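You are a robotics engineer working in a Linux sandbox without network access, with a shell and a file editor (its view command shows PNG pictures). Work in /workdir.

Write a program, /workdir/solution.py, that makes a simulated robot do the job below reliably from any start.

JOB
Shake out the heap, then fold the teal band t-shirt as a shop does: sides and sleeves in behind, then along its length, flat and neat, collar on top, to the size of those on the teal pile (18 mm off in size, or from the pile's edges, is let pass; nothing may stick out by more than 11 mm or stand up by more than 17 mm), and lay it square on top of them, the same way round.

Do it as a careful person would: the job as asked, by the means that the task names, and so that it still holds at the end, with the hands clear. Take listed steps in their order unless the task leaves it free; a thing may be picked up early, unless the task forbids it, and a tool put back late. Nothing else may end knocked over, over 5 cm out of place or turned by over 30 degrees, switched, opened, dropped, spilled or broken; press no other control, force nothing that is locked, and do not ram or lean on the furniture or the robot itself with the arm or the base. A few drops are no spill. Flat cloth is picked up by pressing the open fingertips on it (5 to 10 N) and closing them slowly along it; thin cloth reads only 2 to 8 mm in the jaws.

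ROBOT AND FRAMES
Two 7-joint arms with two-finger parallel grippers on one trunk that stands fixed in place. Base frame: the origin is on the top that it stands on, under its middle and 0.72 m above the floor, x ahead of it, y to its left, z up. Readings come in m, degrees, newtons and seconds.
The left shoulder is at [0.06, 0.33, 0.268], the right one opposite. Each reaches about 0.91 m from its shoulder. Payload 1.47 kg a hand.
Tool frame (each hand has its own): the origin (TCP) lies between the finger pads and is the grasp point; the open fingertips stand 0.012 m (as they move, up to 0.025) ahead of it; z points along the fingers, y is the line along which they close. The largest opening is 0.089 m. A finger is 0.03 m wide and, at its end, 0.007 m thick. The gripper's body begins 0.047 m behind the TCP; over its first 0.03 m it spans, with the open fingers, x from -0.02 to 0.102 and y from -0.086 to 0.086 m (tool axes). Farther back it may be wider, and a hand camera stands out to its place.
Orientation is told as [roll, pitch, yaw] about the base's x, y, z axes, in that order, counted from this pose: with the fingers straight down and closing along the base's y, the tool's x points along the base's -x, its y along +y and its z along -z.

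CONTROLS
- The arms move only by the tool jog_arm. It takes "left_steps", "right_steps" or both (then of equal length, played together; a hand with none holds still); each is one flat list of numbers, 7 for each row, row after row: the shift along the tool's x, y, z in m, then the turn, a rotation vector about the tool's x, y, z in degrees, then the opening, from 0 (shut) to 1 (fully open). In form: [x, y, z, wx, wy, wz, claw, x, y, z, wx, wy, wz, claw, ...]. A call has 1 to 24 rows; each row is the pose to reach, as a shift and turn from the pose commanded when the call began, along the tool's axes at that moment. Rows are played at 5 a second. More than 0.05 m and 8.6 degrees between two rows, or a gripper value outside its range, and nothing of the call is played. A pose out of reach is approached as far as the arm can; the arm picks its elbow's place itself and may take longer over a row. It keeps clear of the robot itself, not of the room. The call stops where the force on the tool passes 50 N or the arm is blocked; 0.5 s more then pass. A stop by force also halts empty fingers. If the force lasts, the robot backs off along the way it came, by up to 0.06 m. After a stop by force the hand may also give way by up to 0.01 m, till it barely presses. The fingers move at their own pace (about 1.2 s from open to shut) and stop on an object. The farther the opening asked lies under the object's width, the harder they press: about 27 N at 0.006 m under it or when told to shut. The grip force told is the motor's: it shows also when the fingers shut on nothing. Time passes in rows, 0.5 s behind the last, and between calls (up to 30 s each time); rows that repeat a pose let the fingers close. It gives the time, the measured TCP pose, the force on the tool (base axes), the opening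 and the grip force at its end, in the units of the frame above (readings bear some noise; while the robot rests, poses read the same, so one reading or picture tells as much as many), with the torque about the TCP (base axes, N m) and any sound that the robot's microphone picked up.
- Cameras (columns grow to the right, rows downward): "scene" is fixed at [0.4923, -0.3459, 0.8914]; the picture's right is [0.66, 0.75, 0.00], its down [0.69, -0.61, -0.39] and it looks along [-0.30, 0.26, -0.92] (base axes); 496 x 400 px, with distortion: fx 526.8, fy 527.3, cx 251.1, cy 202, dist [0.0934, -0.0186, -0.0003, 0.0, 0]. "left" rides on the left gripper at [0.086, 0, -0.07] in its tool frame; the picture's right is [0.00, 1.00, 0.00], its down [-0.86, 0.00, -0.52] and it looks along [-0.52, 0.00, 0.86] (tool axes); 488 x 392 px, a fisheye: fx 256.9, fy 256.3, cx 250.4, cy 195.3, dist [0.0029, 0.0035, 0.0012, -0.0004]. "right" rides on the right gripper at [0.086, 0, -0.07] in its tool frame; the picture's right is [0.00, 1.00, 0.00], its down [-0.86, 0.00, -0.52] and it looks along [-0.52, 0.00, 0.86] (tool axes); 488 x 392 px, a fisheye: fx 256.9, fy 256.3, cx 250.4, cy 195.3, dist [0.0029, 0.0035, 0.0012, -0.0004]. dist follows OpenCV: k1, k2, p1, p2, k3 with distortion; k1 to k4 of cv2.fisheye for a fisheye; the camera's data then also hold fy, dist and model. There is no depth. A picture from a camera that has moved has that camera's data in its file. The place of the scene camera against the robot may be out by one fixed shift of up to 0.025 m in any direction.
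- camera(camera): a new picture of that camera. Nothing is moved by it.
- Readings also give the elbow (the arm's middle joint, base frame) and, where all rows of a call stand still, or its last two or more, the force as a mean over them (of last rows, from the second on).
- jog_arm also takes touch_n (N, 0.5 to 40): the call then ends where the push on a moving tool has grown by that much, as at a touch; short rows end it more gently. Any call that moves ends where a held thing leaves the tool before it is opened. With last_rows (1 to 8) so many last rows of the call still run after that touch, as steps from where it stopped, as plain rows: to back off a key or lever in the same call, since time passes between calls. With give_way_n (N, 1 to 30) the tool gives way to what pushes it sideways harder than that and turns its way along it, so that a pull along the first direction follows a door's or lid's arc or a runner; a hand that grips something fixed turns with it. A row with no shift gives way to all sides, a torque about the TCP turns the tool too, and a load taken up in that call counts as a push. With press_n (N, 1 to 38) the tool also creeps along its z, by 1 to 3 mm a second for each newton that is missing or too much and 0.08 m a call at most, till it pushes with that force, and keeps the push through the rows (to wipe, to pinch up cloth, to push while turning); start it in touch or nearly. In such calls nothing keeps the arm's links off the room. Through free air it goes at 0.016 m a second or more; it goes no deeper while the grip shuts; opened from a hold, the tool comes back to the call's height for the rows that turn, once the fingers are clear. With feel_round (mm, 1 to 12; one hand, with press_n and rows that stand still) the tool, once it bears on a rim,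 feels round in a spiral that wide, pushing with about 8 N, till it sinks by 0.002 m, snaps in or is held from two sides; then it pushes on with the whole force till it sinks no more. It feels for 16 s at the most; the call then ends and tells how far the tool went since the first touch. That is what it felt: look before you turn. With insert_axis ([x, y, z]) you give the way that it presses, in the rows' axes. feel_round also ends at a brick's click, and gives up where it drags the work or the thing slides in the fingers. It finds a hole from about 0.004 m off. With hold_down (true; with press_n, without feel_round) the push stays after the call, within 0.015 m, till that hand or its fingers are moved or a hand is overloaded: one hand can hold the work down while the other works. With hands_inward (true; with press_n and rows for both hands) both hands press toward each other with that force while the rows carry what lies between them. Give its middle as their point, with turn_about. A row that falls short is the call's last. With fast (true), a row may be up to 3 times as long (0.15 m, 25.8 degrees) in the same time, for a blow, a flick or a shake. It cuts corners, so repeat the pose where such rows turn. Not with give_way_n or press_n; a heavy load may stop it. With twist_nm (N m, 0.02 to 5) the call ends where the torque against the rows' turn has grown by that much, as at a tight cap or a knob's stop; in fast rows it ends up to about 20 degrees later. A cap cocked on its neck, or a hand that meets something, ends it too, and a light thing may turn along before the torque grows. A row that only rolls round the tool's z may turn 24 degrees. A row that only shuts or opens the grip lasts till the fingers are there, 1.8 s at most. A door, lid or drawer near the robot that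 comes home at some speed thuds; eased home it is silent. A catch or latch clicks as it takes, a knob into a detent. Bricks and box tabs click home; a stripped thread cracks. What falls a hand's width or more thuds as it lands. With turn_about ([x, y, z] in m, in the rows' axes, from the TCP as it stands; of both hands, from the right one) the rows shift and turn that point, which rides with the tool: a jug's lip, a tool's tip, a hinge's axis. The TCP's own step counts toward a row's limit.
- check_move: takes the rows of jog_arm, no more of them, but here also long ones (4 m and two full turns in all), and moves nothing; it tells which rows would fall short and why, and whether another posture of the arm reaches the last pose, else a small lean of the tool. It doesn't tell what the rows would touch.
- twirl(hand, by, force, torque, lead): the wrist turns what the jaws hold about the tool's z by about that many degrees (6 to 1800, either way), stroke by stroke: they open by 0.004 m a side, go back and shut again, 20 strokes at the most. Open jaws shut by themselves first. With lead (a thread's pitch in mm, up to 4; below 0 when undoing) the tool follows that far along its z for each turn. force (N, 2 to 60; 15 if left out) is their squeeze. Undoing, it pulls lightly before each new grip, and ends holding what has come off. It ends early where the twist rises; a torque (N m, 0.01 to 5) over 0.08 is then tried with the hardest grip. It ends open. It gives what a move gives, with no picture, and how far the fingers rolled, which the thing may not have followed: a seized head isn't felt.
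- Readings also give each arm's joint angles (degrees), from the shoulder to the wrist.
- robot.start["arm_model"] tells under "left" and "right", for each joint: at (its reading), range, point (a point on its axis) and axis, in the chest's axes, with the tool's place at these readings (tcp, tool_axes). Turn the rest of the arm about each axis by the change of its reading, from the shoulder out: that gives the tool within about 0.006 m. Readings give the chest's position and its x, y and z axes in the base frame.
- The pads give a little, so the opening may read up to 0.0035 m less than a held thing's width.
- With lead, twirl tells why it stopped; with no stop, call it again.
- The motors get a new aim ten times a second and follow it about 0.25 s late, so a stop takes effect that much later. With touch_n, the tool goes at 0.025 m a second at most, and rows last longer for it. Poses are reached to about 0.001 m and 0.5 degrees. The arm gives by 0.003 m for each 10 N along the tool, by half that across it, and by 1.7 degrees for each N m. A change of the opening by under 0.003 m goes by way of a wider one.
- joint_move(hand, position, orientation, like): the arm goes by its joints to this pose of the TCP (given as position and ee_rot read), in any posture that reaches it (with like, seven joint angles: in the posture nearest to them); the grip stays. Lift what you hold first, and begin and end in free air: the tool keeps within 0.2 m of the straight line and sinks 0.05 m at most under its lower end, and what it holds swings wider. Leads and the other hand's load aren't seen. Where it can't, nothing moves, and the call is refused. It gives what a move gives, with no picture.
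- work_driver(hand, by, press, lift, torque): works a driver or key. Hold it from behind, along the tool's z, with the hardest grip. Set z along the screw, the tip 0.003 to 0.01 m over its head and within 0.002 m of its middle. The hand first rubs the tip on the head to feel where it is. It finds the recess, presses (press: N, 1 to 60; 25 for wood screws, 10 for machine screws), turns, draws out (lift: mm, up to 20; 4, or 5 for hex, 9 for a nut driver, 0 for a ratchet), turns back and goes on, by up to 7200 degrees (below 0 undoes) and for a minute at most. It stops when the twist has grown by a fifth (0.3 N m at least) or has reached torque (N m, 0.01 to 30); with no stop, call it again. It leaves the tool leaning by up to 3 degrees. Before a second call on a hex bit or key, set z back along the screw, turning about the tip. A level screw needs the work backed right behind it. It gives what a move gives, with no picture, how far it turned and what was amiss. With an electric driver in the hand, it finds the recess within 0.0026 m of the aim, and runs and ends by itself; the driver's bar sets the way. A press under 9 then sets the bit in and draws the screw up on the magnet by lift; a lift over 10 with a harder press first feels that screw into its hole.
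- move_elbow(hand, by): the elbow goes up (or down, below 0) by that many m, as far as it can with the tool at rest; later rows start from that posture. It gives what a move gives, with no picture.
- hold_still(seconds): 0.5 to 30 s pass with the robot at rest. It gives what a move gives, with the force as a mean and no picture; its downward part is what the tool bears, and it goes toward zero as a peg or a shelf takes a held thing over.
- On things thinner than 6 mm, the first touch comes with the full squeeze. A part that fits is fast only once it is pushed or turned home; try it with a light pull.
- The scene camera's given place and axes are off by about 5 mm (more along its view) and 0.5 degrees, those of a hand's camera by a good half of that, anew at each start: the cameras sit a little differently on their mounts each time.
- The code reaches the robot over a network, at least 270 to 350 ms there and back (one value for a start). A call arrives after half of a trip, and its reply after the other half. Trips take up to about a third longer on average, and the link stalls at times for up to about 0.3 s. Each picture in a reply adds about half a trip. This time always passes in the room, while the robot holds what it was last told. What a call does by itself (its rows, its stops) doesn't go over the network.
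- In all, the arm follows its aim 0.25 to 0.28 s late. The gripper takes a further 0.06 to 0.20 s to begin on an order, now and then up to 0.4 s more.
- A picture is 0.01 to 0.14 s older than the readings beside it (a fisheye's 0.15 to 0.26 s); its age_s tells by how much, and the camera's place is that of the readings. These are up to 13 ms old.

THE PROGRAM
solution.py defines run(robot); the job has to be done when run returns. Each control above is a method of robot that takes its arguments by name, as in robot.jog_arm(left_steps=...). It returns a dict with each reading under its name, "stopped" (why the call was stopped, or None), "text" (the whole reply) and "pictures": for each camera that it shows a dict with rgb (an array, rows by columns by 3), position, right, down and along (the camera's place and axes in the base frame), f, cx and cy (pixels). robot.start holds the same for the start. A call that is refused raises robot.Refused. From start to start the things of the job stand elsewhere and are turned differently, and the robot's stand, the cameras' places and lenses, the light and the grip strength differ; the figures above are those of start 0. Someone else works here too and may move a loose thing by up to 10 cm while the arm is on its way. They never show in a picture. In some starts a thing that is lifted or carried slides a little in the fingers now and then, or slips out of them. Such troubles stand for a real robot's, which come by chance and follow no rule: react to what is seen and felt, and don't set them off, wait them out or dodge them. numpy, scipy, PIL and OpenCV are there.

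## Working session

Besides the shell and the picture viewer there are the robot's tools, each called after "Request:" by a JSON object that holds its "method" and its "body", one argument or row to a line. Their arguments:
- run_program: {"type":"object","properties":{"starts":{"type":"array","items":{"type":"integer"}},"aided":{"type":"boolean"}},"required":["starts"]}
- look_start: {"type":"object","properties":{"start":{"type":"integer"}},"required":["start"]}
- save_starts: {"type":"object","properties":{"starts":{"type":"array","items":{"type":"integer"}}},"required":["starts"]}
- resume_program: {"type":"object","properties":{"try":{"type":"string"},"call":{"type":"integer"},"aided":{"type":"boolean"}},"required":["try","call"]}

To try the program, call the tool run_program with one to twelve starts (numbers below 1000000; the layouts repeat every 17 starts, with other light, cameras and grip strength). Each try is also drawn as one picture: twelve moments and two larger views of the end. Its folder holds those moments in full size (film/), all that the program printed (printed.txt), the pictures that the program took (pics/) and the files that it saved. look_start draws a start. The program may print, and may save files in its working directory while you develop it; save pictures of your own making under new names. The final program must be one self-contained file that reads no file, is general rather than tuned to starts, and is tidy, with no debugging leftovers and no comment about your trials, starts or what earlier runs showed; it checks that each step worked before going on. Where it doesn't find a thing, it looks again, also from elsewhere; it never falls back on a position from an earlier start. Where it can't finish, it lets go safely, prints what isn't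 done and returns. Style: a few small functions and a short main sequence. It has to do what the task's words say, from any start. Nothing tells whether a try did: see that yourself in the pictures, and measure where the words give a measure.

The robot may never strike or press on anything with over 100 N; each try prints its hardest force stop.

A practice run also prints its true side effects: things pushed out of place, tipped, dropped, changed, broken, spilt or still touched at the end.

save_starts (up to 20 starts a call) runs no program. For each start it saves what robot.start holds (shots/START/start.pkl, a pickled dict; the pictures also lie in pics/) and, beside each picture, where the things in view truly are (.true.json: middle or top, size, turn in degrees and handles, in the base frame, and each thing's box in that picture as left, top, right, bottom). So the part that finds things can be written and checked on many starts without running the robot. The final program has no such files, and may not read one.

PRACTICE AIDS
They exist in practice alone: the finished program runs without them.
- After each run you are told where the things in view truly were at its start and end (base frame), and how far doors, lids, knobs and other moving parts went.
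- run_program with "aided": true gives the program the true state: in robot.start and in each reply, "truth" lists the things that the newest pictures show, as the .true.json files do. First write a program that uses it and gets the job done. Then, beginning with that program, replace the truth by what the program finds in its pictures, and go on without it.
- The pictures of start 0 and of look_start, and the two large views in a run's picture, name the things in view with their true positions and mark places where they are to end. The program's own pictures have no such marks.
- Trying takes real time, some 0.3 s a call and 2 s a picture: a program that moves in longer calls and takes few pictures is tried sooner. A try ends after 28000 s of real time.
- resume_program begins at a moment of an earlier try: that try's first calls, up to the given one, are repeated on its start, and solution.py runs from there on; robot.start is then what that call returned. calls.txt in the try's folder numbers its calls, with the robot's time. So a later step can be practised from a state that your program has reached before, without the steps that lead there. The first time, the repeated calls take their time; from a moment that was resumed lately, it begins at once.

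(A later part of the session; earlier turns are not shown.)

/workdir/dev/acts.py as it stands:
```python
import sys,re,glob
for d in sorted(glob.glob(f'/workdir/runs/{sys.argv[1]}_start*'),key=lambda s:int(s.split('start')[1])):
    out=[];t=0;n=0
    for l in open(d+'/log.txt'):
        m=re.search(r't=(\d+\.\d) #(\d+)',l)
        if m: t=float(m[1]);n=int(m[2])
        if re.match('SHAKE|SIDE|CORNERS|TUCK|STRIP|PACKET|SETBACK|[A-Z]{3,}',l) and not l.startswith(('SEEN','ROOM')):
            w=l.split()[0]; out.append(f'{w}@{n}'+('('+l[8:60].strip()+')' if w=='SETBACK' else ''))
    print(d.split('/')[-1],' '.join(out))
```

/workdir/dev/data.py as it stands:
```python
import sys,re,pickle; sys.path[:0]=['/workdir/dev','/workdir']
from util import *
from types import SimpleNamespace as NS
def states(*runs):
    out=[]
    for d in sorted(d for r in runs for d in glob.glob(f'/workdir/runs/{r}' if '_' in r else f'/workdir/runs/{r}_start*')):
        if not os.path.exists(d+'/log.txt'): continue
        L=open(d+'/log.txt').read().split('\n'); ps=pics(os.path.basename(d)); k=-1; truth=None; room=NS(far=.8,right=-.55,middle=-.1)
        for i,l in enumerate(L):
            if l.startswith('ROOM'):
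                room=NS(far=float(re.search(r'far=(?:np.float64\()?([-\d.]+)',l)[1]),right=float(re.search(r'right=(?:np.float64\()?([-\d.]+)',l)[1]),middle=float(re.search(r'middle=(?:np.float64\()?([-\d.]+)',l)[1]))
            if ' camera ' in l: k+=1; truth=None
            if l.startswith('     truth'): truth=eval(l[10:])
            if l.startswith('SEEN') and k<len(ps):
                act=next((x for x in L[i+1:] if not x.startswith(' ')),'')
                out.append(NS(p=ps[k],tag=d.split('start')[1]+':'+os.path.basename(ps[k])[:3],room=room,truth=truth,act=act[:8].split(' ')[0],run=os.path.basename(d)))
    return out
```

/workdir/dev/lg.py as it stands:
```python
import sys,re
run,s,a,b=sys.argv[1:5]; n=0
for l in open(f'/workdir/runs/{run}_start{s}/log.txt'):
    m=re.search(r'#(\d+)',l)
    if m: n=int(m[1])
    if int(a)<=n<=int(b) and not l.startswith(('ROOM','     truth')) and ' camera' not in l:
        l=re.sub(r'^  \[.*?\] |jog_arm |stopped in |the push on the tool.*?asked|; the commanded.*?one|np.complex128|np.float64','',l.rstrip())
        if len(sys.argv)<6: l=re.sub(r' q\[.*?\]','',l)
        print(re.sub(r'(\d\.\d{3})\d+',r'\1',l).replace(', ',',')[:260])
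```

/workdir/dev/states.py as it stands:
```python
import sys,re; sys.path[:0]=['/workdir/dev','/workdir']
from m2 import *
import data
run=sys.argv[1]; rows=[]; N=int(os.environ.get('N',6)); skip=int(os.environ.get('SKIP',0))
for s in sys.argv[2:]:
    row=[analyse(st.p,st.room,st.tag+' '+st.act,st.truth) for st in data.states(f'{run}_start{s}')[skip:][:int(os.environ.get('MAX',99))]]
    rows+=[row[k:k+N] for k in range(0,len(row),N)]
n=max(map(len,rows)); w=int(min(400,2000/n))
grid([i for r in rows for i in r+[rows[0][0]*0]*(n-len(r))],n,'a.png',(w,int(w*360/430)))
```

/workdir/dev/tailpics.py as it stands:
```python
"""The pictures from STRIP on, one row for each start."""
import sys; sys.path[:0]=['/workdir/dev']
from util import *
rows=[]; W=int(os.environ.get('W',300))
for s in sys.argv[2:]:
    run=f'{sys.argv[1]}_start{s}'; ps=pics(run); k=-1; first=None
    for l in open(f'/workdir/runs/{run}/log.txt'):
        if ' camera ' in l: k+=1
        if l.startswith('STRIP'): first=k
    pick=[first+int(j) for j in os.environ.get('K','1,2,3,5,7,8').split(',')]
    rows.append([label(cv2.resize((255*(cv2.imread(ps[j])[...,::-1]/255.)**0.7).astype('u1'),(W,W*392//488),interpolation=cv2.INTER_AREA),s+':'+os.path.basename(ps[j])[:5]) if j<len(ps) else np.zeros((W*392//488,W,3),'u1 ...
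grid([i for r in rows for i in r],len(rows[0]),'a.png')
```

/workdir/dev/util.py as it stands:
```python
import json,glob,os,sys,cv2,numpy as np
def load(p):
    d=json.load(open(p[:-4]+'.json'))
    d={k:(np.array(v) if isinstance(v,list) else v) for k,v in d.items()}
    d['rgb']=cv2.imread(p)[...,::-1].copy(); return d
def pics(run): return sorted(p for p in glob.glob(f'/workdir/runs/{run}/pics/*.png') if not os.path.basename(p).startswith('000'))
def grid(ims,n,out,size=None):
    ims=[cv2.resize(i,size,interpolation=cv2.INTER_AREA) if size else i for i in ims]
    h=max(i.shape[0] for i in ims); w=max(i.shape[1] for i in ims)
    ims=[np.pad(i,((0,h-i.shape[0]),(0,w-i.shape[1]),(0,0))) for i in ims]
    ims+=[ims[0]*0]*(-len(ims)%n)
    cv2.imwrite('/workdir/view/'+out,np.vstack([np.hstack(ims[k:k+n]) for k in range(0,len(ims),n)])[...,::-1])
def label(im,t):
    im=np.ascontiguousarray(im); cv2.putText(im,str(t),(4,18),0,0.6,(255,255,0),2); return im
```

Request:
{"method": "run_program", "body": {
  "starts": [135,152,169,186,119,136,123,140,131,130,121,120],
  "aided": true
}}

```text
start 135: the program ran to its end; ended at 324 s after 120 calls; force stops 0; side effects: none; picture: runs/035_start135/film.png
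truly, at the start (base frame, m): teal band t-shirt middle [0.338, -0.304, 0.035], its own corners (two of the hem, then the upper outer ends) [[0.266, -0.268, 0.002], [0.343, -0.281, 0.001], [0.314, -0.401, 0.001], [0.312, -0.213, 0.003]], the middle of its top edge [0.402, -0.389, 0.002], 17% lying open; folded teal t-shirt middle [0.319, 0.206, 0.031], turned 75.0 degrees; folded teal t-shirt middle [0.321, 0.204, 0.01], turned 72.0 degrees
truly, at the end (base frame, m): teal band t-shirt middle [0.339, -0.226, 0.006], its own corners (two of the hem, then the upper outer ends) [[0.229, 0.027, 0.011], [0.443, 0.007, 0.002], [0.562, -0.313, 0.01], [0.349, -0.322, 0.016]], the middle of its top edge [0.321, -0.45, 0.002], 71% lying open; folded teal t-shirt middle [0.319, 0.206, 0.031], turned 75.0 degrees; folded teal t-shirt middle [0.321, 0.204, 0.01], turned 72.0 degrees
truly, parts that move: office chair seat turns from 0 (shut) to 90 (open) degrees: 0 at the start, 0 to 0 on the way, 0 at the end
Not done, the shirt is not neatly on the pile: the shirt does not come to lie flat.

start 152: the program ran to its end; ended at 341 s after 131 calls; force stops 0; side effects: none; picture: runs/035_start152/film.png
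truly, at the start (base frame, m): teal band t-shirt middle [0.338, -0.304, 0.035], its own corners (two of the hem, then the upper outer ends) [[0.266, -0.268, 0.002], [0.343, -0.281, 0.001], [0.314, -0.401, 0.001], [0.312, -0.213, 0.003]], the middle of its top edge [0.402, -0.389, 0.002], 17% lying open; folded teal t-shirt middle [0.319, 0.206, 0.031], turned 75.0 degrees; folded teal t-shirt middle [0.321, 0.204, 0.01], turned 72.0 degrees
truly, at the end (base frame, m): teal band t-shirt middle [0.319, 0.213, 0.052], its own corners (two of the hem, then the upper outer ends) [[0.187, 0.194, 0.054], [0.244, 0.286, 0.056], [0.285, 0.259, 0.049], [0.326, 0.274, 0.061]], the middle of its top edge [0.2, 0.228, 0.047], 28% lying open; folded teal t-shirt middle [0.319, 0.206, 0.031], turned 75.0 degrees; folded teal t-shirt middle [0.321, 0.204, 0.01], turned 72.0 degrees
truly, parts that move: office chair seat turns from 0 (shut) to 90 (open) degrees: 0 at the start, 0 to 0 on the way, 0 at the end

start 169: the program ran to its end; ended at 398 s after 154 calls; force stops 0; side effects: none; picture: runs/035_start169/film.png
truly, at the start (base frame, m): teal band t-shirt middle [0.338, -0.304, 0.035], its own corners (two of the hem, then the upper outer ends) [[0.266, -0.268, 0.002], [0.343, -0.281, 0.001], [0.314, -0.401, 0.001], [0.312, -0.213, 0.003]], the middle of its top edge [0.402, -0.389, 0.002], 17% lying open; folded teal t-shirt middle [0.319, 0.206, 0.031], turned 75.0 degrees; folded teal t-shirt middle [0.321, 0.204, 0.01], turned 72.0 degrees
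truly, at the end (base frame, m): teal band t-shirt middle [0.322, 0.213, 0.052], its own corners (two of the hem, then the upper outer ends) [[0.208, 0.185, 0.05], [0.212, 0.25, 0.053], [0.297, 0.248, 0.051], [0.299, 0.272, 0.055]], the middle of its top edge [0.214, 0.236, 0.056], 25% lying open; folded teal t-shirt middle [0.319, 0.206, 0.031], turned 75.0 degrees; folded teal t-shirt middle [0.321, 0.204, 0.01], turned 72.0 degrees; green jack plug middle [0.309, 0.49, 0.007], turned 180.0 degrees; green jack plug middle [0.275, 0.49, 0.007], turned -180.0 degrees
truly, parts that move: office chair seat turns from 0 (shut) to 90 (open) degrees: 0 at the start, 0 to 0 on the way, 0 at the end
Not done, the shirt is not neatly on the pile: the shirt on the pile does not show its front as the pile does.

start 186: the program ran to its end; ended at 318 s after 122 calls; force stops 0; side effects: none; picture: runs/035_start186/film.png
truly, at the start (base frame, m): teal band t-shirt middle [0.338, -0.304, 0.035], its own corners (two of the hem, then the upper outer ends) [[0.266, -0.268, 0.002], [0.343, -0.282, 0.001], [0.313, -0.401, 0.001], [0.312, -0.213, 0.003]], the middle of its top edge [0.402, -0.389, 0.002], 17% lying open; folded teal t-shirt middle [0.319, 0.206, 0.031], turned 75.0 degrees; folded teal t-shirt middle [0.321, 0.204, 0.01], turned 72.0 degrees
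truly, at the end (base frame, m): teal band t-shirt middle [0.337, -0.226, 0.005], its own corners (two of the hem, then the upper outer ends) [[0.271, 0.026, 0.005], [0.448, 0.024, 0.002], [0.566, -0.346, 0.002], [0.371, -0.324, 0.014]], the middle of its top edge [0.3, -0.443, 0.002], 72% lying open; folded teal t-shirt middle [0.319, 0.206, 0.031], turned 75.0 degrees; folded teal t-shirt middle [0.321, 0.204, 0.01], turned 72.0 degrees; green jack plug middle [0.31, 0.489, 0.007], turned 180.0 degrees
truly, parts that move: office chair seat turns from 0 (shut) to 90 (open) degrees: 0 at the start, 0 to 0 on the way, 0 at the end
Not done, the shirt is not neatly on the pile: the shirt does not come to lie flat.

start 119: the program ran to its end; ended at 308 s after 111 calls; force stops 0; side effects: none; picture: runs/035_start119/film.png
truly, at the start (base frame, m): teal band t-shirt middle [0.406, -0.232, 0.035], its own corners (two of the hem, then the upper outer ends) [[0.325, -0.228, 0.002], [0.401, -0.209, 0.001], [0.423, -0.33, 0.001], [0.344, -0.159, 0.003]], the middle of its top edge [0.499, -0.283, 0.002], 17% lying open; folded teal t-shirt middle [0.367, 0.268, 0.031], turned 93.0 degrees; folded teal t-shirt middle [0.368, 0.262, 0.01], turned 91.0 degrees
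truly, at the end (base frame, m): teal band t-shirt middle [0.346, -0.153, 0.004], its own corners (two of the hem, then the upper outer ends) [[0.267, 0.1, 0.009], [0.477, 0.097, 0.002], [0.571, -0.275, -0.01], [0.367, -0.27, 0.013]], the middle of its top edge [0.314, -0.371, 0.002], 76% lying open; folded teal t-shirt middle [0.367, 0.268, 0.031], turned 93.0 degrees; folded teal t-shirt middle [0.368, 0.262, 0.01], turned 91.0 degrees
truly, parts that move: office chair seat turns from 0 (shut) to 90 (open) degrees: 0 at the start, 0 to 0 on the way, 0 at the end
Not done, the shirt is not neatly on the pile: the shirt does not come to lie flat.

start 136: the program ran to its end; ended at 319 s after 120 calls; force stops 0; side effects: none; picture: runs/035_start136/film.png
truly, at the start (base frame, m): teal band t-shirt middle [0.406, -0.232, 0.035], its own corners (two of the hem, then the upper outer ends) [[0.325, -0.228, 0.002], [0.401, -0.209, 0.001], [0.423, -0.33, 0.001], [0.344, -0.159, 0.003]], the middle of its top edge [0.499, -0.283, 0.002], 17% lying open; folded teal t-shirt middle [0.367, 0.268, 0.031], turned 93.0 degrees; folded teal t-shirt middle [0.368, 0.262, 0.01], turned 91.0 degrees
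truly, at the end (base frame, m): teal band t-shirt middle [0.345, -0.15, 0.005], its own corners (two of the hem, then the upper outer ends) [[0.245, 0.105, 0.008], [0.462, 0.083, 0.002], [0.57, -0.252, -0.006], [0.361, -0.248, 0.013]], the middle of its top edge [0.314, -0.373, 0.002], 72% lying open; folded teal t-shirt middle [0.367, 0.268, 0.031], turned 93.0 degrees; folded teal t-shirt middle [0.368, 0.262, 0.01], turned 91.0 degrees
truly, parts that move: office chair seat turns from 0 (shut) to 90 (open) degrees: 0 at the start, 0 to 0 on the way, 0 at the end
Not done, the shirt is not neatly on the pile: the shirt does not come to lie flat.

start 123: the program ran to its end; ended at 310 s after 111 calls; force stops 0; side effects: none; picture: runs/035_start123/film.png
truly, at the start (base frame, m): teal band t-shirt middle [0.409, -0.328, 0.035], its own corners (two of the hem, then the upper outer ends) [[0.338, -0.291, 0.002], [0.414, -0.306, 0.001], [0.383, -0.425, 0.001], [0.384, -0.237, 0.003]], the middle of its top edge [0.472, -0.414, 0.002], 17% lying open; folded teal t-shirt middle [0.358, 0.209, 0.031], turned 105.0 degrees; folded teal t-shirt middle [0.359, 0.2, 0.01], turned 102.0 degrees
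truly, at the end (base frame, m): teal band t-shirt middle [0.315, -0.182, 0.008], its own corners (two of the hem, then the upper outer ends) [[0.224, 0.049, 0.032], [0.438, -0.125, 0.011], [0.229, -0.451, 0.012], [0.492, -0.044, 0.005]], the middle of its top edge [0.425, -0.318, 0.002], 53% lying open; folded teal t-shirt middle [0.358, 0.211, 0.031], turned 106.0 degrees; yellow jack plug middle [0.292, 0.44, 0.007], turned 180.0 degrees; green jack plug middle [0.325, 0.44, 0.007], turned -180.0 degrees; yellow jack plug middle [0.258, 0.44, 0.007], turned -180.0 degrees; folded teal t-shirt middle [0.359, 0.2, 0.01], turned 103.0 degrees; green jack plug middle [0.359, 0.44, 0.007], turned 180.0 degrees; red jack plug middle [0.392, 0.44, 0.007], turned -180.0 degrees
Not done, the shirt is not neatly on the pile: the shirt does not come to lie flat.

start 140: the program ran to its end; ended at 344 s after 131 calls; force stops 0; side effects: none; picture: runs/035_start140/film.png
truly, at the start (base frame, m): teal band t-shirt middle [0.409, -0.328, 0.035], its own corners (two of the hem, then the upper outer ends) [[0.338, -0.291, 0.002], [0.414, -0.306, 0.001], [0.383, -0.425, 0.001], [0.384, -0.237, 0.003]], the middle of its top edge [0.472, -0.414, 0.002], 17% lying open; folded teal t-shirt middle [0.358, 0.209, 0.031], turned 105.0 degrees; folded teal t-shirt middle [0.359, 0.2, 0.01], turned 102.0 degrees
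truly, at the end (base frame, m): teal band t-shirt middle [0.363, 0.216, 0.053], its own corners (two of the hem, then the upper outer ends) [[0.301, 0.132, 0.045], [0.232, 0.234, 0.056], [0.343, 0.241, 0.05], [0.316, 0.256, 0.055]], the middle of its top edge [0.246, 0.2, 0.048], 28% lying open; folded teal t-shirt middle [0.358, 0.209, 0.031], turned 105.0 degrees; folded teal t-shirt middle [0.359, 0.2, 0.01], turned 102.0 degrees; green jack plug middle [0.359, 0.44, 0.007], turned 180.0 degrees; red jack plug middle [0.392, 0.44, 0.007], turned -180.0 degrees; yellow jack plug middle [0.292, 0.44, 0.007], turned 180.0 degrees; red jack plug middle [0.426, 0.44, 0.007], turned 180.0 degrees; yellow jack plug middle [0.258, 0.44, 0.007], turned -180.0 degrees

start 131: the program ran to its end; ended at 345 s after 127 calls; force stops 0; side effects: none; picture: runs/035_start131/film.png
truly, at the start (base frame, m): teal band t-shirt middle [0.43, -0.184, 0.035], its own corners (two of the hem, then the upper outer ends) [[0.35, -0.19, 0.002], [0.423, -0.162, 0.001], [0.46, -0.28, 0.001], [0.361, -0.12, 0.003]], the middle of its top edge [0.529, -0.223, 0.002], 17% lying open; folded teal t-shirt middle [0.345, 0.251, 0.031], turned 99.0 degrees; folded teal t-shirt middle [0.345, 0.242, 0.01], turned 96.0 degrees
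truly, at the end (base frame, m): teal band t-shirt middle [0.34, -0.188, 0.005], its own corners (two of the hem, then the upper outer ends) [[0.231, 0.091, 0.015], [0.521, 0.03, 0.011], [0.551, -0.358, 0.001], [0.362, -0.267, 0.012]], the middle of its top edge [0.28, -0.403, 0.002], 77% lying open; folded teal t-shirt middle [0.345, 0.251, 0.031], turned 99.0 degrees; folded teal t-shirt middle [0.345, 0.242, 0.01], turned 96.0 degrees
truly, parts that move: office chair seat turns from 0 (shut) to 90 (open) degrees: 0 at the start, 0 to 0 on the way, 0 at the end
Not done, the shirt is not neatly on the pile: the shirt does not come to lie flat.

start 130: the program ran to its end; ended at 332 s after 127 calls; force stops 0; side effects: none; picture: runs/035_start130/film.png
truly, at the start (base frame, m): teal band t-shirt middle [0.419, -0.175, 0.035], its own corners (two of the hem, then the upper outer ends) [[0.338, -0.171, 0.002], [0.414, -0.152, 0.001], [0.436, -0.273, 0.001], [0.357, -0.103, 0.003]], the middle of its top edge [0.512, -0.226, 0.002], 17% lying open
truly, at the end (base frame, m): teal band t-shirt middle [0.341, -0.117, 0.006], its own corners (two of the hem, then the upper outer ends) [[0.565, -0.252, -0.046], [0.546, 0.078, 0.012], [0.233, 0.099, 0.012], [0.241, -0.147, 0.001]], the middle of its top edge [0.277, -0.179, 0.016], 66% lying open; folded teal t-shirt middle [0.317, 0.296, 0.031], turned 74.0 degrees; folded teal t-shirt middle [0.319, 0.294, 0.01], turned 71.0 degrees
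truly, parts that move: office chair seat turns from 0 (shut) to 90 (open) degrees: 0 at the start, 0 to 0 on the way, 0 at the end
Not done, the shirt is not neatly on the pile: the shirt does not come to lie flat.

start 121: the program ran to its end; ended at 314 s after 120 calls; force stops 0; side effects: none; picture: runs/035_start121/film.png
truly, at the start (base frame, m): teal band t-shirt middle [0.47, -0.147, 0.035], its own corners (two of the hem, then the upper outer ends) [[0.39, -0.135, 0.002], [0.467, -0.124, 0.001], [0.476, -0.247, 0.001], [0.417, -0.068, 0.003]], the middle of its top edge [0.557, -0.208, 0.002], 17% lying open; folded teal t-shirt middle [0.372, 0.262, 0.031], turned 76.0 degrees; folded teal t-shirt middle [0.373, 0.262, 0.01], turned 73.0 degrees
truly, at the end (base frame, m): teal band t-shirt middle [0.369, -0.176, 0.004], its own corners (two of the hem, then the upper outer ends) [[0.493, 0.076, 0.002], [0.232, 0.071, 0.013], [0.318, -0.317, 0.017], [0.622, -0.28, -0.015]], the middle of its top edge [0.362, -0.394, 0.002], 84% lying open; folded teal t-shirt middle [0.372, 0.262, 0.031], turned 76.0 degrees; folded teal t-shirt middle [0.373, 0.262, 0.01], turned 73.0 degrees
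truly, parts that move: office chair seat turns from 0 (shut) to 90 (open) degrees: 0 at the start, 0 to 0 on the way, 0 at the end
Not done, the shirt is not neatly on the pile: the shirt does not come to lie flat.

start 120: the program ran to its end; ended at 307 s after 120 calls; force stops 0; side effects: none; picture: runs/035_start120/film.png
truly, at the start (base frame, m): teal band t-shirt middle [0.527, -0.137, 0.035], its own corners (two of the hem, then the upper outer ends) [[0.448, -0.117, 0.002], [0.527, -0.114, 0.001], [0.523, -0.237, 0.001], [0.482, -0.054, 0.003]], the middle of its top edge [0.607, -0.206, 0.002], 17% lying open
truly, at the end (base frame, m): teal band t-shirt middle [0.38, -0.118, 0.006], its own corners (two of the hem, then the upper outer ends) [[0.502, 0.143, 0.011], [0.311, 0.122, 0.006], [0.4, -0.258, 0.006], [0.613, -0.213, 0.01]], the middle of its top edge [0.354, -0.332, 0.002], 75% lying open; folded teal t-shirt middle [0.412, 0.301, 0.031], turned 95.0 degrees; folded teal t-shirt middle [0.411, 0.294, 0.01], turned 93.0 degrees
Not done, the shirt is not neatly on the pile: the shirt does not come to lie flat.
```

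```bash
cd /workdir; export OMP_NUM_THREADS=1 OPENBLAS_NUM_THREADS=1; python dev/acts.py 035 | cut -c1-300; python dev/top.py 035; cp view/a.png view/b.png; N=6 python dev/states.py 035 135 186 119 136 123 131 130 121 120
```

```text
035_start119 SHAKE@6 CORNERS@46 SIDE@62 SIDE@78 SIDE@94 SETBACK@106(the shirt does not come to lie flat)
035_start120 SHAKE@6 ENDSHAKE@46 CORNERS@87 SIDE@103 SETBACK@115(the shirt does not come to lie flat)
035_start121 SHAKE@6 ENDSHAKE@46 CORNERS@87 CORNERS@103 SETBACK@115(the shirt does not come to lie flat)
035_start123 SHAKE@6 SIDE@46 CORNERS@62 SIDE@78 CORNERS@94 SETBACK@106(the shirt does not come to lie flat)
035_start130 SHAKE@6 SIDE@46 SIDE@62 SIDE@78 SIDE@94 CORNERS@110 SETBACK@122(the shirt does not come to lie flat)
035_start131 SHAKE@6 CORNERS@46 SIDE@62 CORNERS@78 CORNERS@94 CORNERS@110 SETBACK@122(the shirt does not come to lie flat)
035_start135 SHAKE@6 ENDSHAKE@46 CORNERS@87 SIDE@103 SETBACK@115(the shirt does not come to lie flat)
035_start136 SHAKE@6 ENDSHAKE@46 CORNERS@87 SIDE@103 SETBACK@115(the shirt does not come to lie flat)
035_start140 SHAKE@6 CORNERS@46 SIDE@62 FOLD@78 STRIP@89 PACKET@105 PAT@123 STACK@130 DONE@130
035_start152 SHAKE@6 CORNERS@46 SIDE@62 FOLD@78 STRIP@89 PACKET@105 PAT@123 STACK@130 DONE@130
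035_start169 SHAKE@6 CORNERS@48 SIDE@64 SIDE@80 FOLD@96 STRIP@107 PACKET@123 PAT@141 STACK@148 SETBACK@148(the shirt on the pile does not show its front as the)
035_start186 SHAKE@6 ENDSHAKE@48 CORNERS@89 SIDE@105 SETBACK@117(the shirt does not come to lie flat)
```

View /workdir/view/a.png

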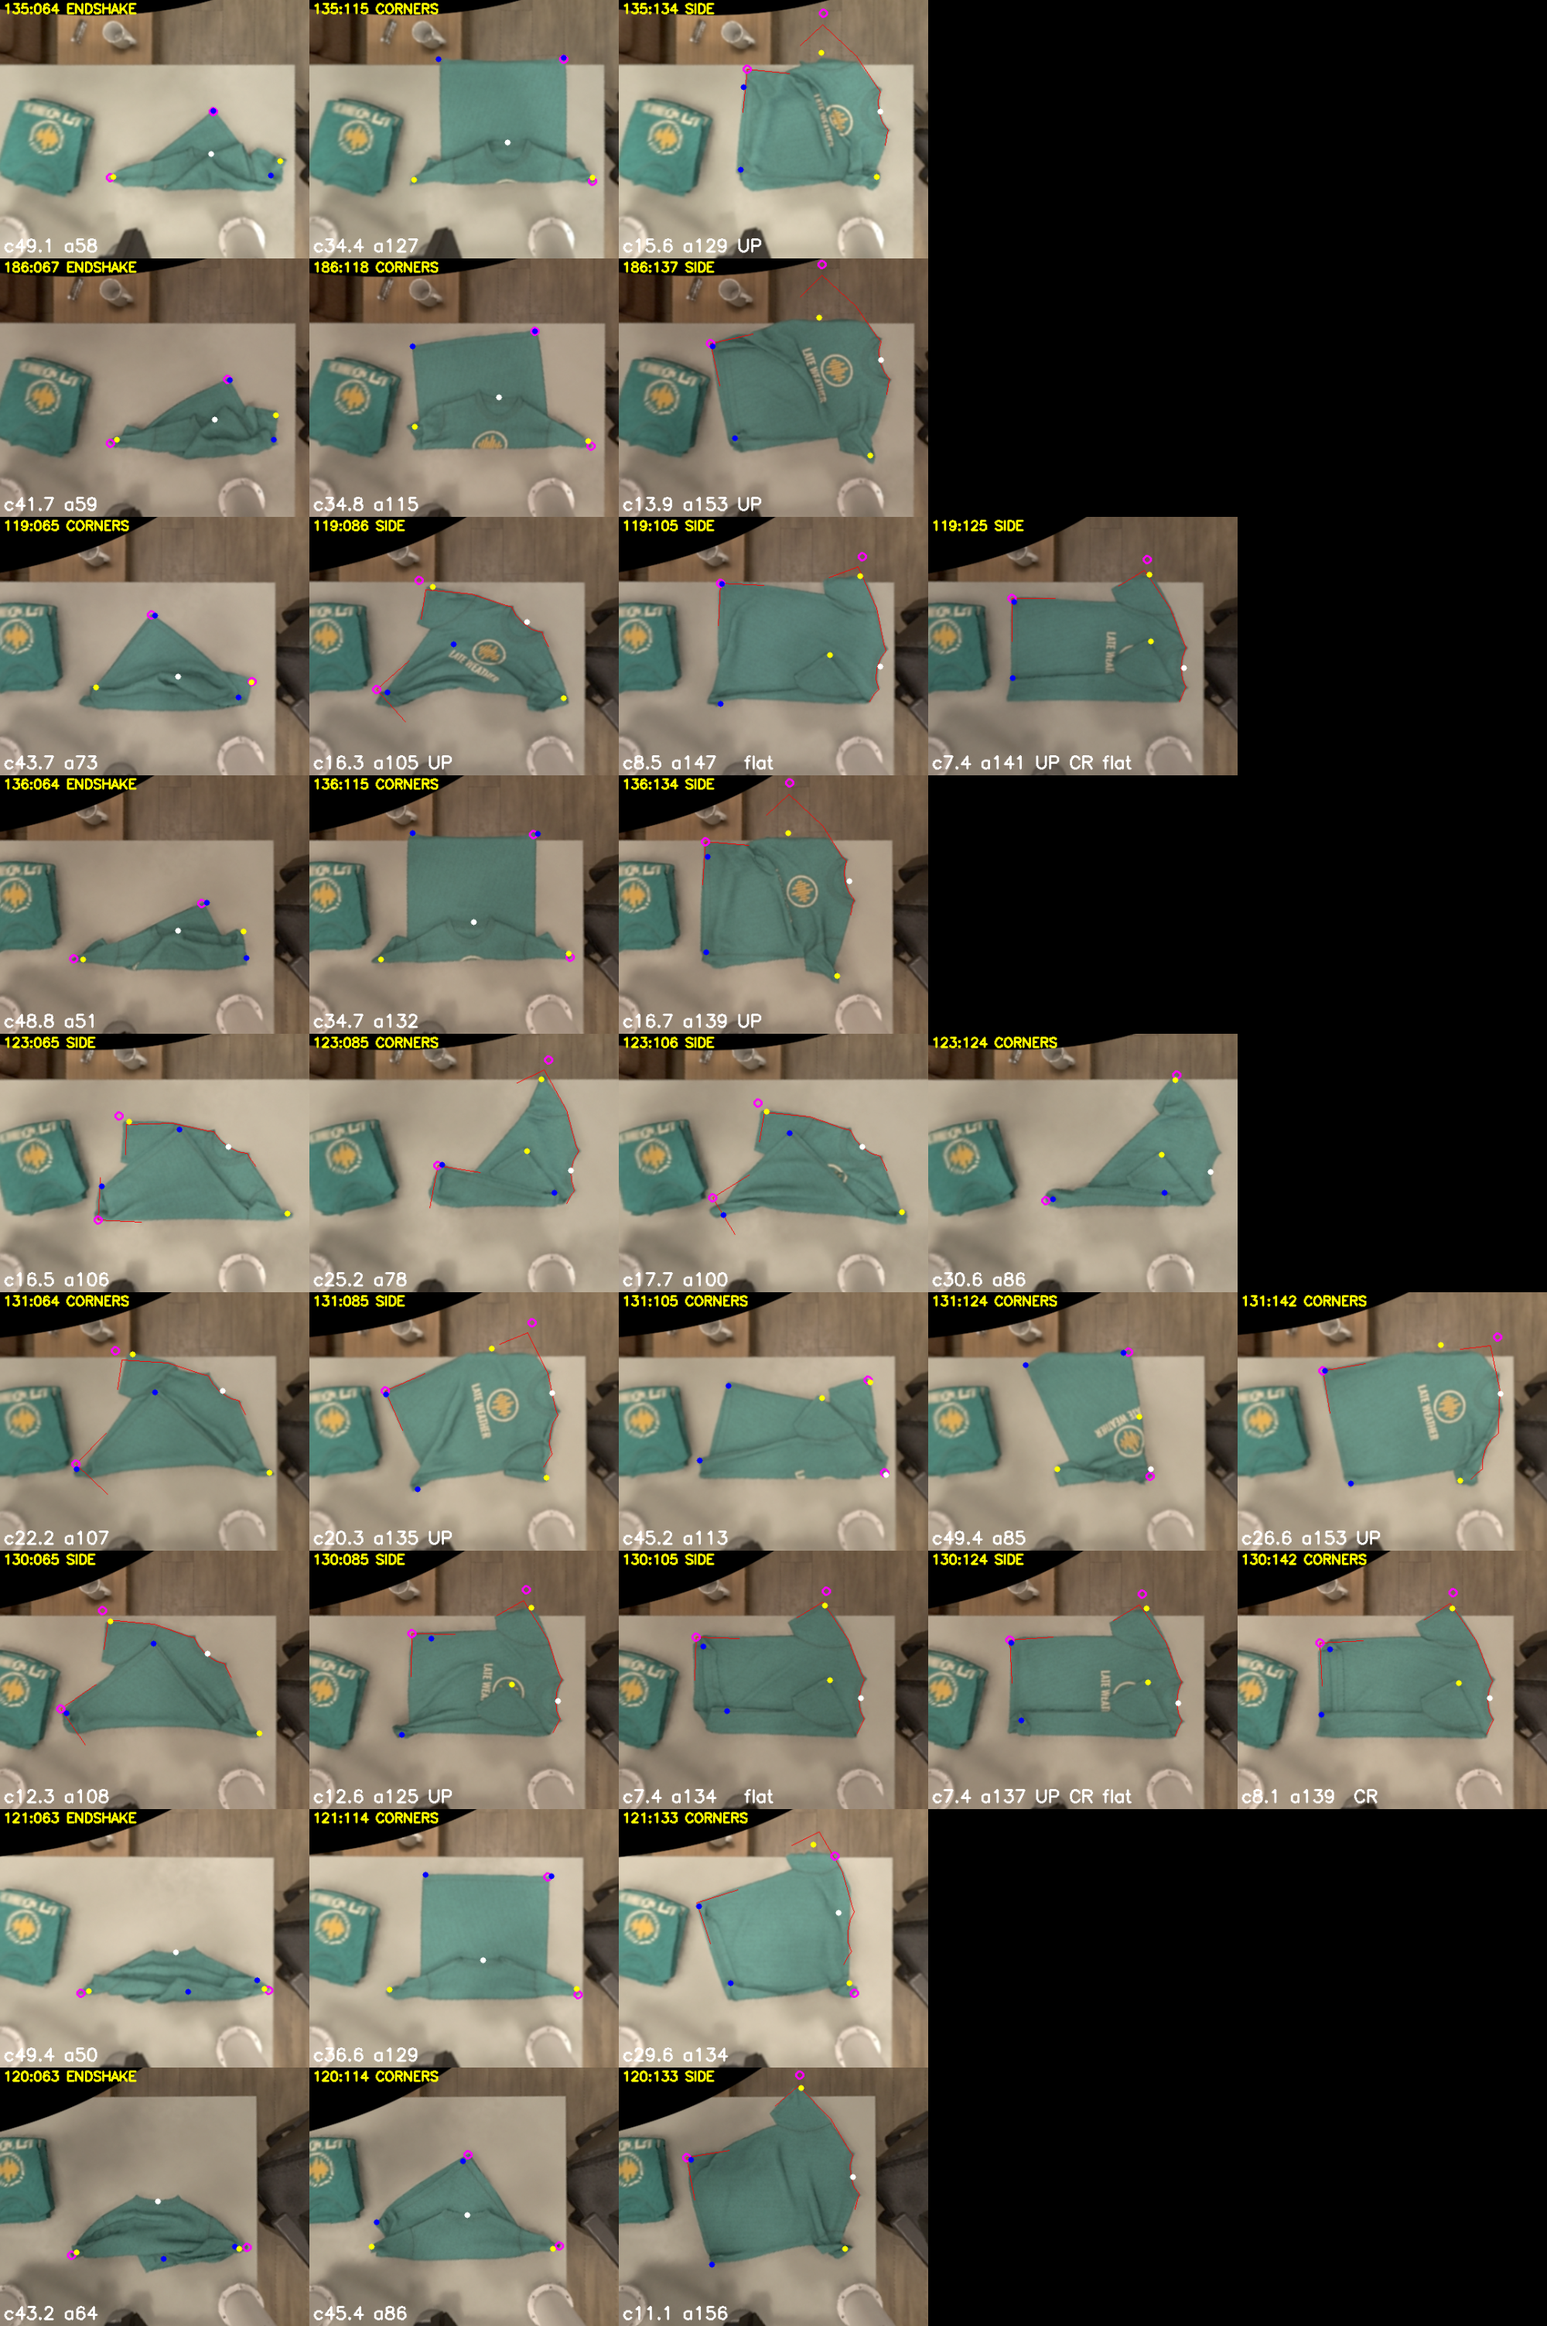

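View /workdir/view/b.png

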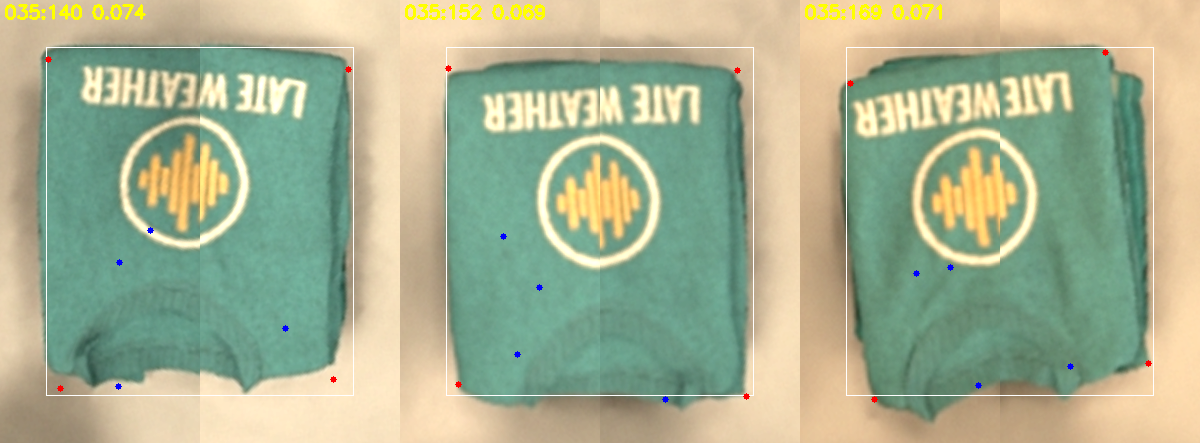

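```bash
cd /workdir; export OMP_NUM_THREADS=1 OPENBLAS_NUM_THREADS=1; python dev/lg.py 035 169 107 141 | cut -c1-200 | grep -v joint_move; for s in 140 152; do python dev/lg.py 035 $s 89 116 | cut -c1-200 | grep -E "STRIP|PACKET|area|#11[1-4]"; done; python dev/fin.py 035 169 152 140; cp view/a.png view/b.png; K=1,2,3,5,6,7,8 W=280 python dev/tailpics.py 035 169 152 140
```

```text
t=288.0 #107 1   L [0.296,0.329,0.424] F[0.5,0.8,0.0] w88.7 R [0.364,-0.261,0.502] F[-0.9,0.1,-0.1] w89.0
  area 0.089
STRIP {'centre': (0.319-0.207j),'axis': (0.008+1j),'length': 0.476,'width': 0.191} beyond 0.006 fill 0.977 False [192,190,192,192,188,182,179]
t=295.3 #111 6   L [0.406,0.029,0.025] F[0.2,0.6,2.2] w49.9 R [0.231,0.032,0.026] F[0.1,0.3,1.5] w50.0
t=303.5 #112 11   L [0.405,0.012,0.027] F[0.8,-0.2,4.0] w3.5 R [0.229,0.017,0.027] F[0.6,-1.1,7.0] w3.6
t=306.5 #113 10   L [0.408,0.109,0.272] F[0.8,0.9,-0.1] w3.1 R [0.224,0.101,0.273] F[0.7,0.9,-0.2] w3.6
t=308.0 #114 3   L [0.413,0.022,0.261] F[-0.4,-0.2,-0.1] w3.1 R [0.228,0.013,0.258] F[0.6,-0.1,0.2] w3.6
  area 0.027
t=309.9 #116 2   L [0.411,0.026,0.215] F[0.6,0.5,-0.9] w3.1 R [0.227,0.017,0.213] F[0.4,0.0,-0.3] w3.6
t=313.4 #117 12   L [0.410,-0.159,0.039] F[-0.1,-0.2,0.7] w3.5 R [0.225,-0.155,0.038] F[0.7,0.9,2.9] w3.6
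t=317.0 #119 6   L [0.430,-0.197,0.099] F[0.6,-0.7,-0.4] w35.4 R [0.204,-0.195,0.097] F[0.0,-0.1,0.1] w35.1
t=319.0 #120 5   L [0.428,-0.202,0.298] F[0.3,0.1,-0.1] w35.4 R [0.203,-0.202,0.292] F[-0.7,-0.4,-0.9] w35.1
t=325.6 #123 1   L [0.295,0.330,0.424] F[-0.4,-0.1,0.0] w88.9 R [0.290,-0.118,0.353] F[-0.3,0.5,-0.5] w88.6
  area 0.047
PACKET {'centre': (0.319-0.082j),'axis': 1j,'length': 0.248,'width': 0.198} beyond 0.000 fill 0.962 False [183,196,196,198,196,194,192]
t=327.9 #125 4   L [0.289,0.220,0.424] F[0.5,-0.8,-0.8] w88.9
  pile {'centre': (0.321+0.206j),'axis': (0.970-0.241j),'length': 0.239,'width': 0.21,'print': (0.013-0.005j)}
t=335.2 #129 6   L [0.406,-0.183,0.027] F[0.5,1.0,1.1] w61.0 R [0.237,-0.182,0.029] F[-0.6,-0.1,2.4] w60.7
t=339.1 #130 11   L [0.407,-0.164,0.030] F[-0.5,1.4,4.6] w8.0 R [0.237,-0.163,0.031] F[0.6,-0.6,10.1] w7.4
t=341.1 #131 5   L [0.405,-0.116,0.123] F[-0.4,-0.2,-0.3] w7.1 R [0.231,-0.116,0.125] F[-0.3,0.1,0.4] w6.6
t=343.2 #132 6   L [0.409,-0.004,0.258] F[-0.2,-0.2,-0.9] w7.1 R [0.234,-0.003,0.259] F[0.3,0.2,-0.5] w6.6
  area None
  area 0.016
t=348.8 #135 14   L [0.492,0.255,0.318] F[-0.1,-0.2,0.2] w6.9 R [0.450,0.082,0.318] F[-0.7,0.0,-0.1] w6.0
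t=351.0 #136 3   L [0.493,0.254,0.243] F[-0.3,0.1,0.3] w6.9 R [0.452,0.083,0.244] F[1.0,0.6,-0.4] w6.0
t=354.3 #137 12   L [0.266,0.309,0.079] F[1.4,-0.7,6.3] w7.1 R [0.221,0.140,0.081] F[1.9,-1.3,2.7] w6.5
t=358.0 #139 6   L [0.231,0.342,0.138] F[-0.1,0.2,-0.1] w35.2 R [0.177,0.132,0.140] F[-0.4,-0.4,-0.3] w35.5
t=361.6 #140 10   L [0.225,0.342,0.292] F[-0.3,0.6,-0.7] w35.2 R [0.360,-0.198,0.294] F[0.9,-0.6,-0.4] w35.5
t=365.1 #141 13   L [0.288,0.222,0.343] F[1.1,0.5,0.0] w88.6
  area 0.091
STRIP {'centre': (0.371-0.188j),'axis': 1j,'length': 0.472,'width': 0.198} beyond 0.007 fill 0.979 False [197,200,196,198,194,193,187]
  area 0.025
  area 0.048
PACKET {'centre': (0.373-0.076j),'axis': 1j,'length': 0.241,'width': 0.21} beyond 0.000 fill 0.962 False [193,203,206,210,210,210,206]
t=290.8 #111 6   L [0.466,-0.176,0.026] F[-1.2,-0.2,2.2] w61.3 R [0.290,-0.177,0.025] F[-0.2,-0.1,0.7] w61.0
t=294.6 #112 11   L [0.466,-0.159,0.029] F[-0.2,0.2,7.8] w7.6 R [0.291,-0.157,0.028] F[-1.3,-0.4,8.2] w8.4
t=297.4 #113 6   L [0.465,-0.111,0.125] F[-0.7,-0.7,-0.6] w6.8 R [0.288,-0.111,0.125] F[0.5,-0.8,-0.7] w6.9
t=300.1 #114 6   L [0.457,0.001,0.257] F[-1.4,-0.2,0.3] w6.8 R [0.283,0.002,0.259] F[0.7,0.8,-0.4] w6.9
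  area None
  area 0.025
  area 0.093
STRIP {'centre': (0.339-0.208j),'axis': (-0.008+1j),'length': 0.479,'width': 0.201} beyond 0.008 fill 0.966 False [200,202,198,196,194,192,184]
  area 0.027
  area 0.050
PACKET {'centre': (0.333-0.080j),'axis': 1j,'length': 0.248,'width': 0.207} beyond 0.001 fill 0.974 False [196,204,206,206,206,208,208]
t=291.3 #111 6   L [0.420,-0.182,0.026] F[-0.7,0.2,2.0] w61.3 R [0.247,-0.182,0.028] F[-0.5,-0.4,1.9] w60.8
t=295.1 #112 11   L [0.419,-0.164,0.029] F[-0.2,0.4,5.8] w7.3 R [0.250,-0.163,0.030] F[0.6,-1.1,11.3] w9.2
t=297.8 #113 5   L [0.418,-0.115,0.123] F[-0.6,0.3,-0.3] w6.8 R [0.244,-0.115,0.123] F[0.3,0.6,-0.2] w8.1
t=299.8 #114 6   L [0.423,-0.003,0.258] F[-0.6,0.1,-0.9] w6.8 R [0.250,-0.004,0.261] F[1.4,-0.3,-0.3] w8.1
  area None
  area 0.024
```

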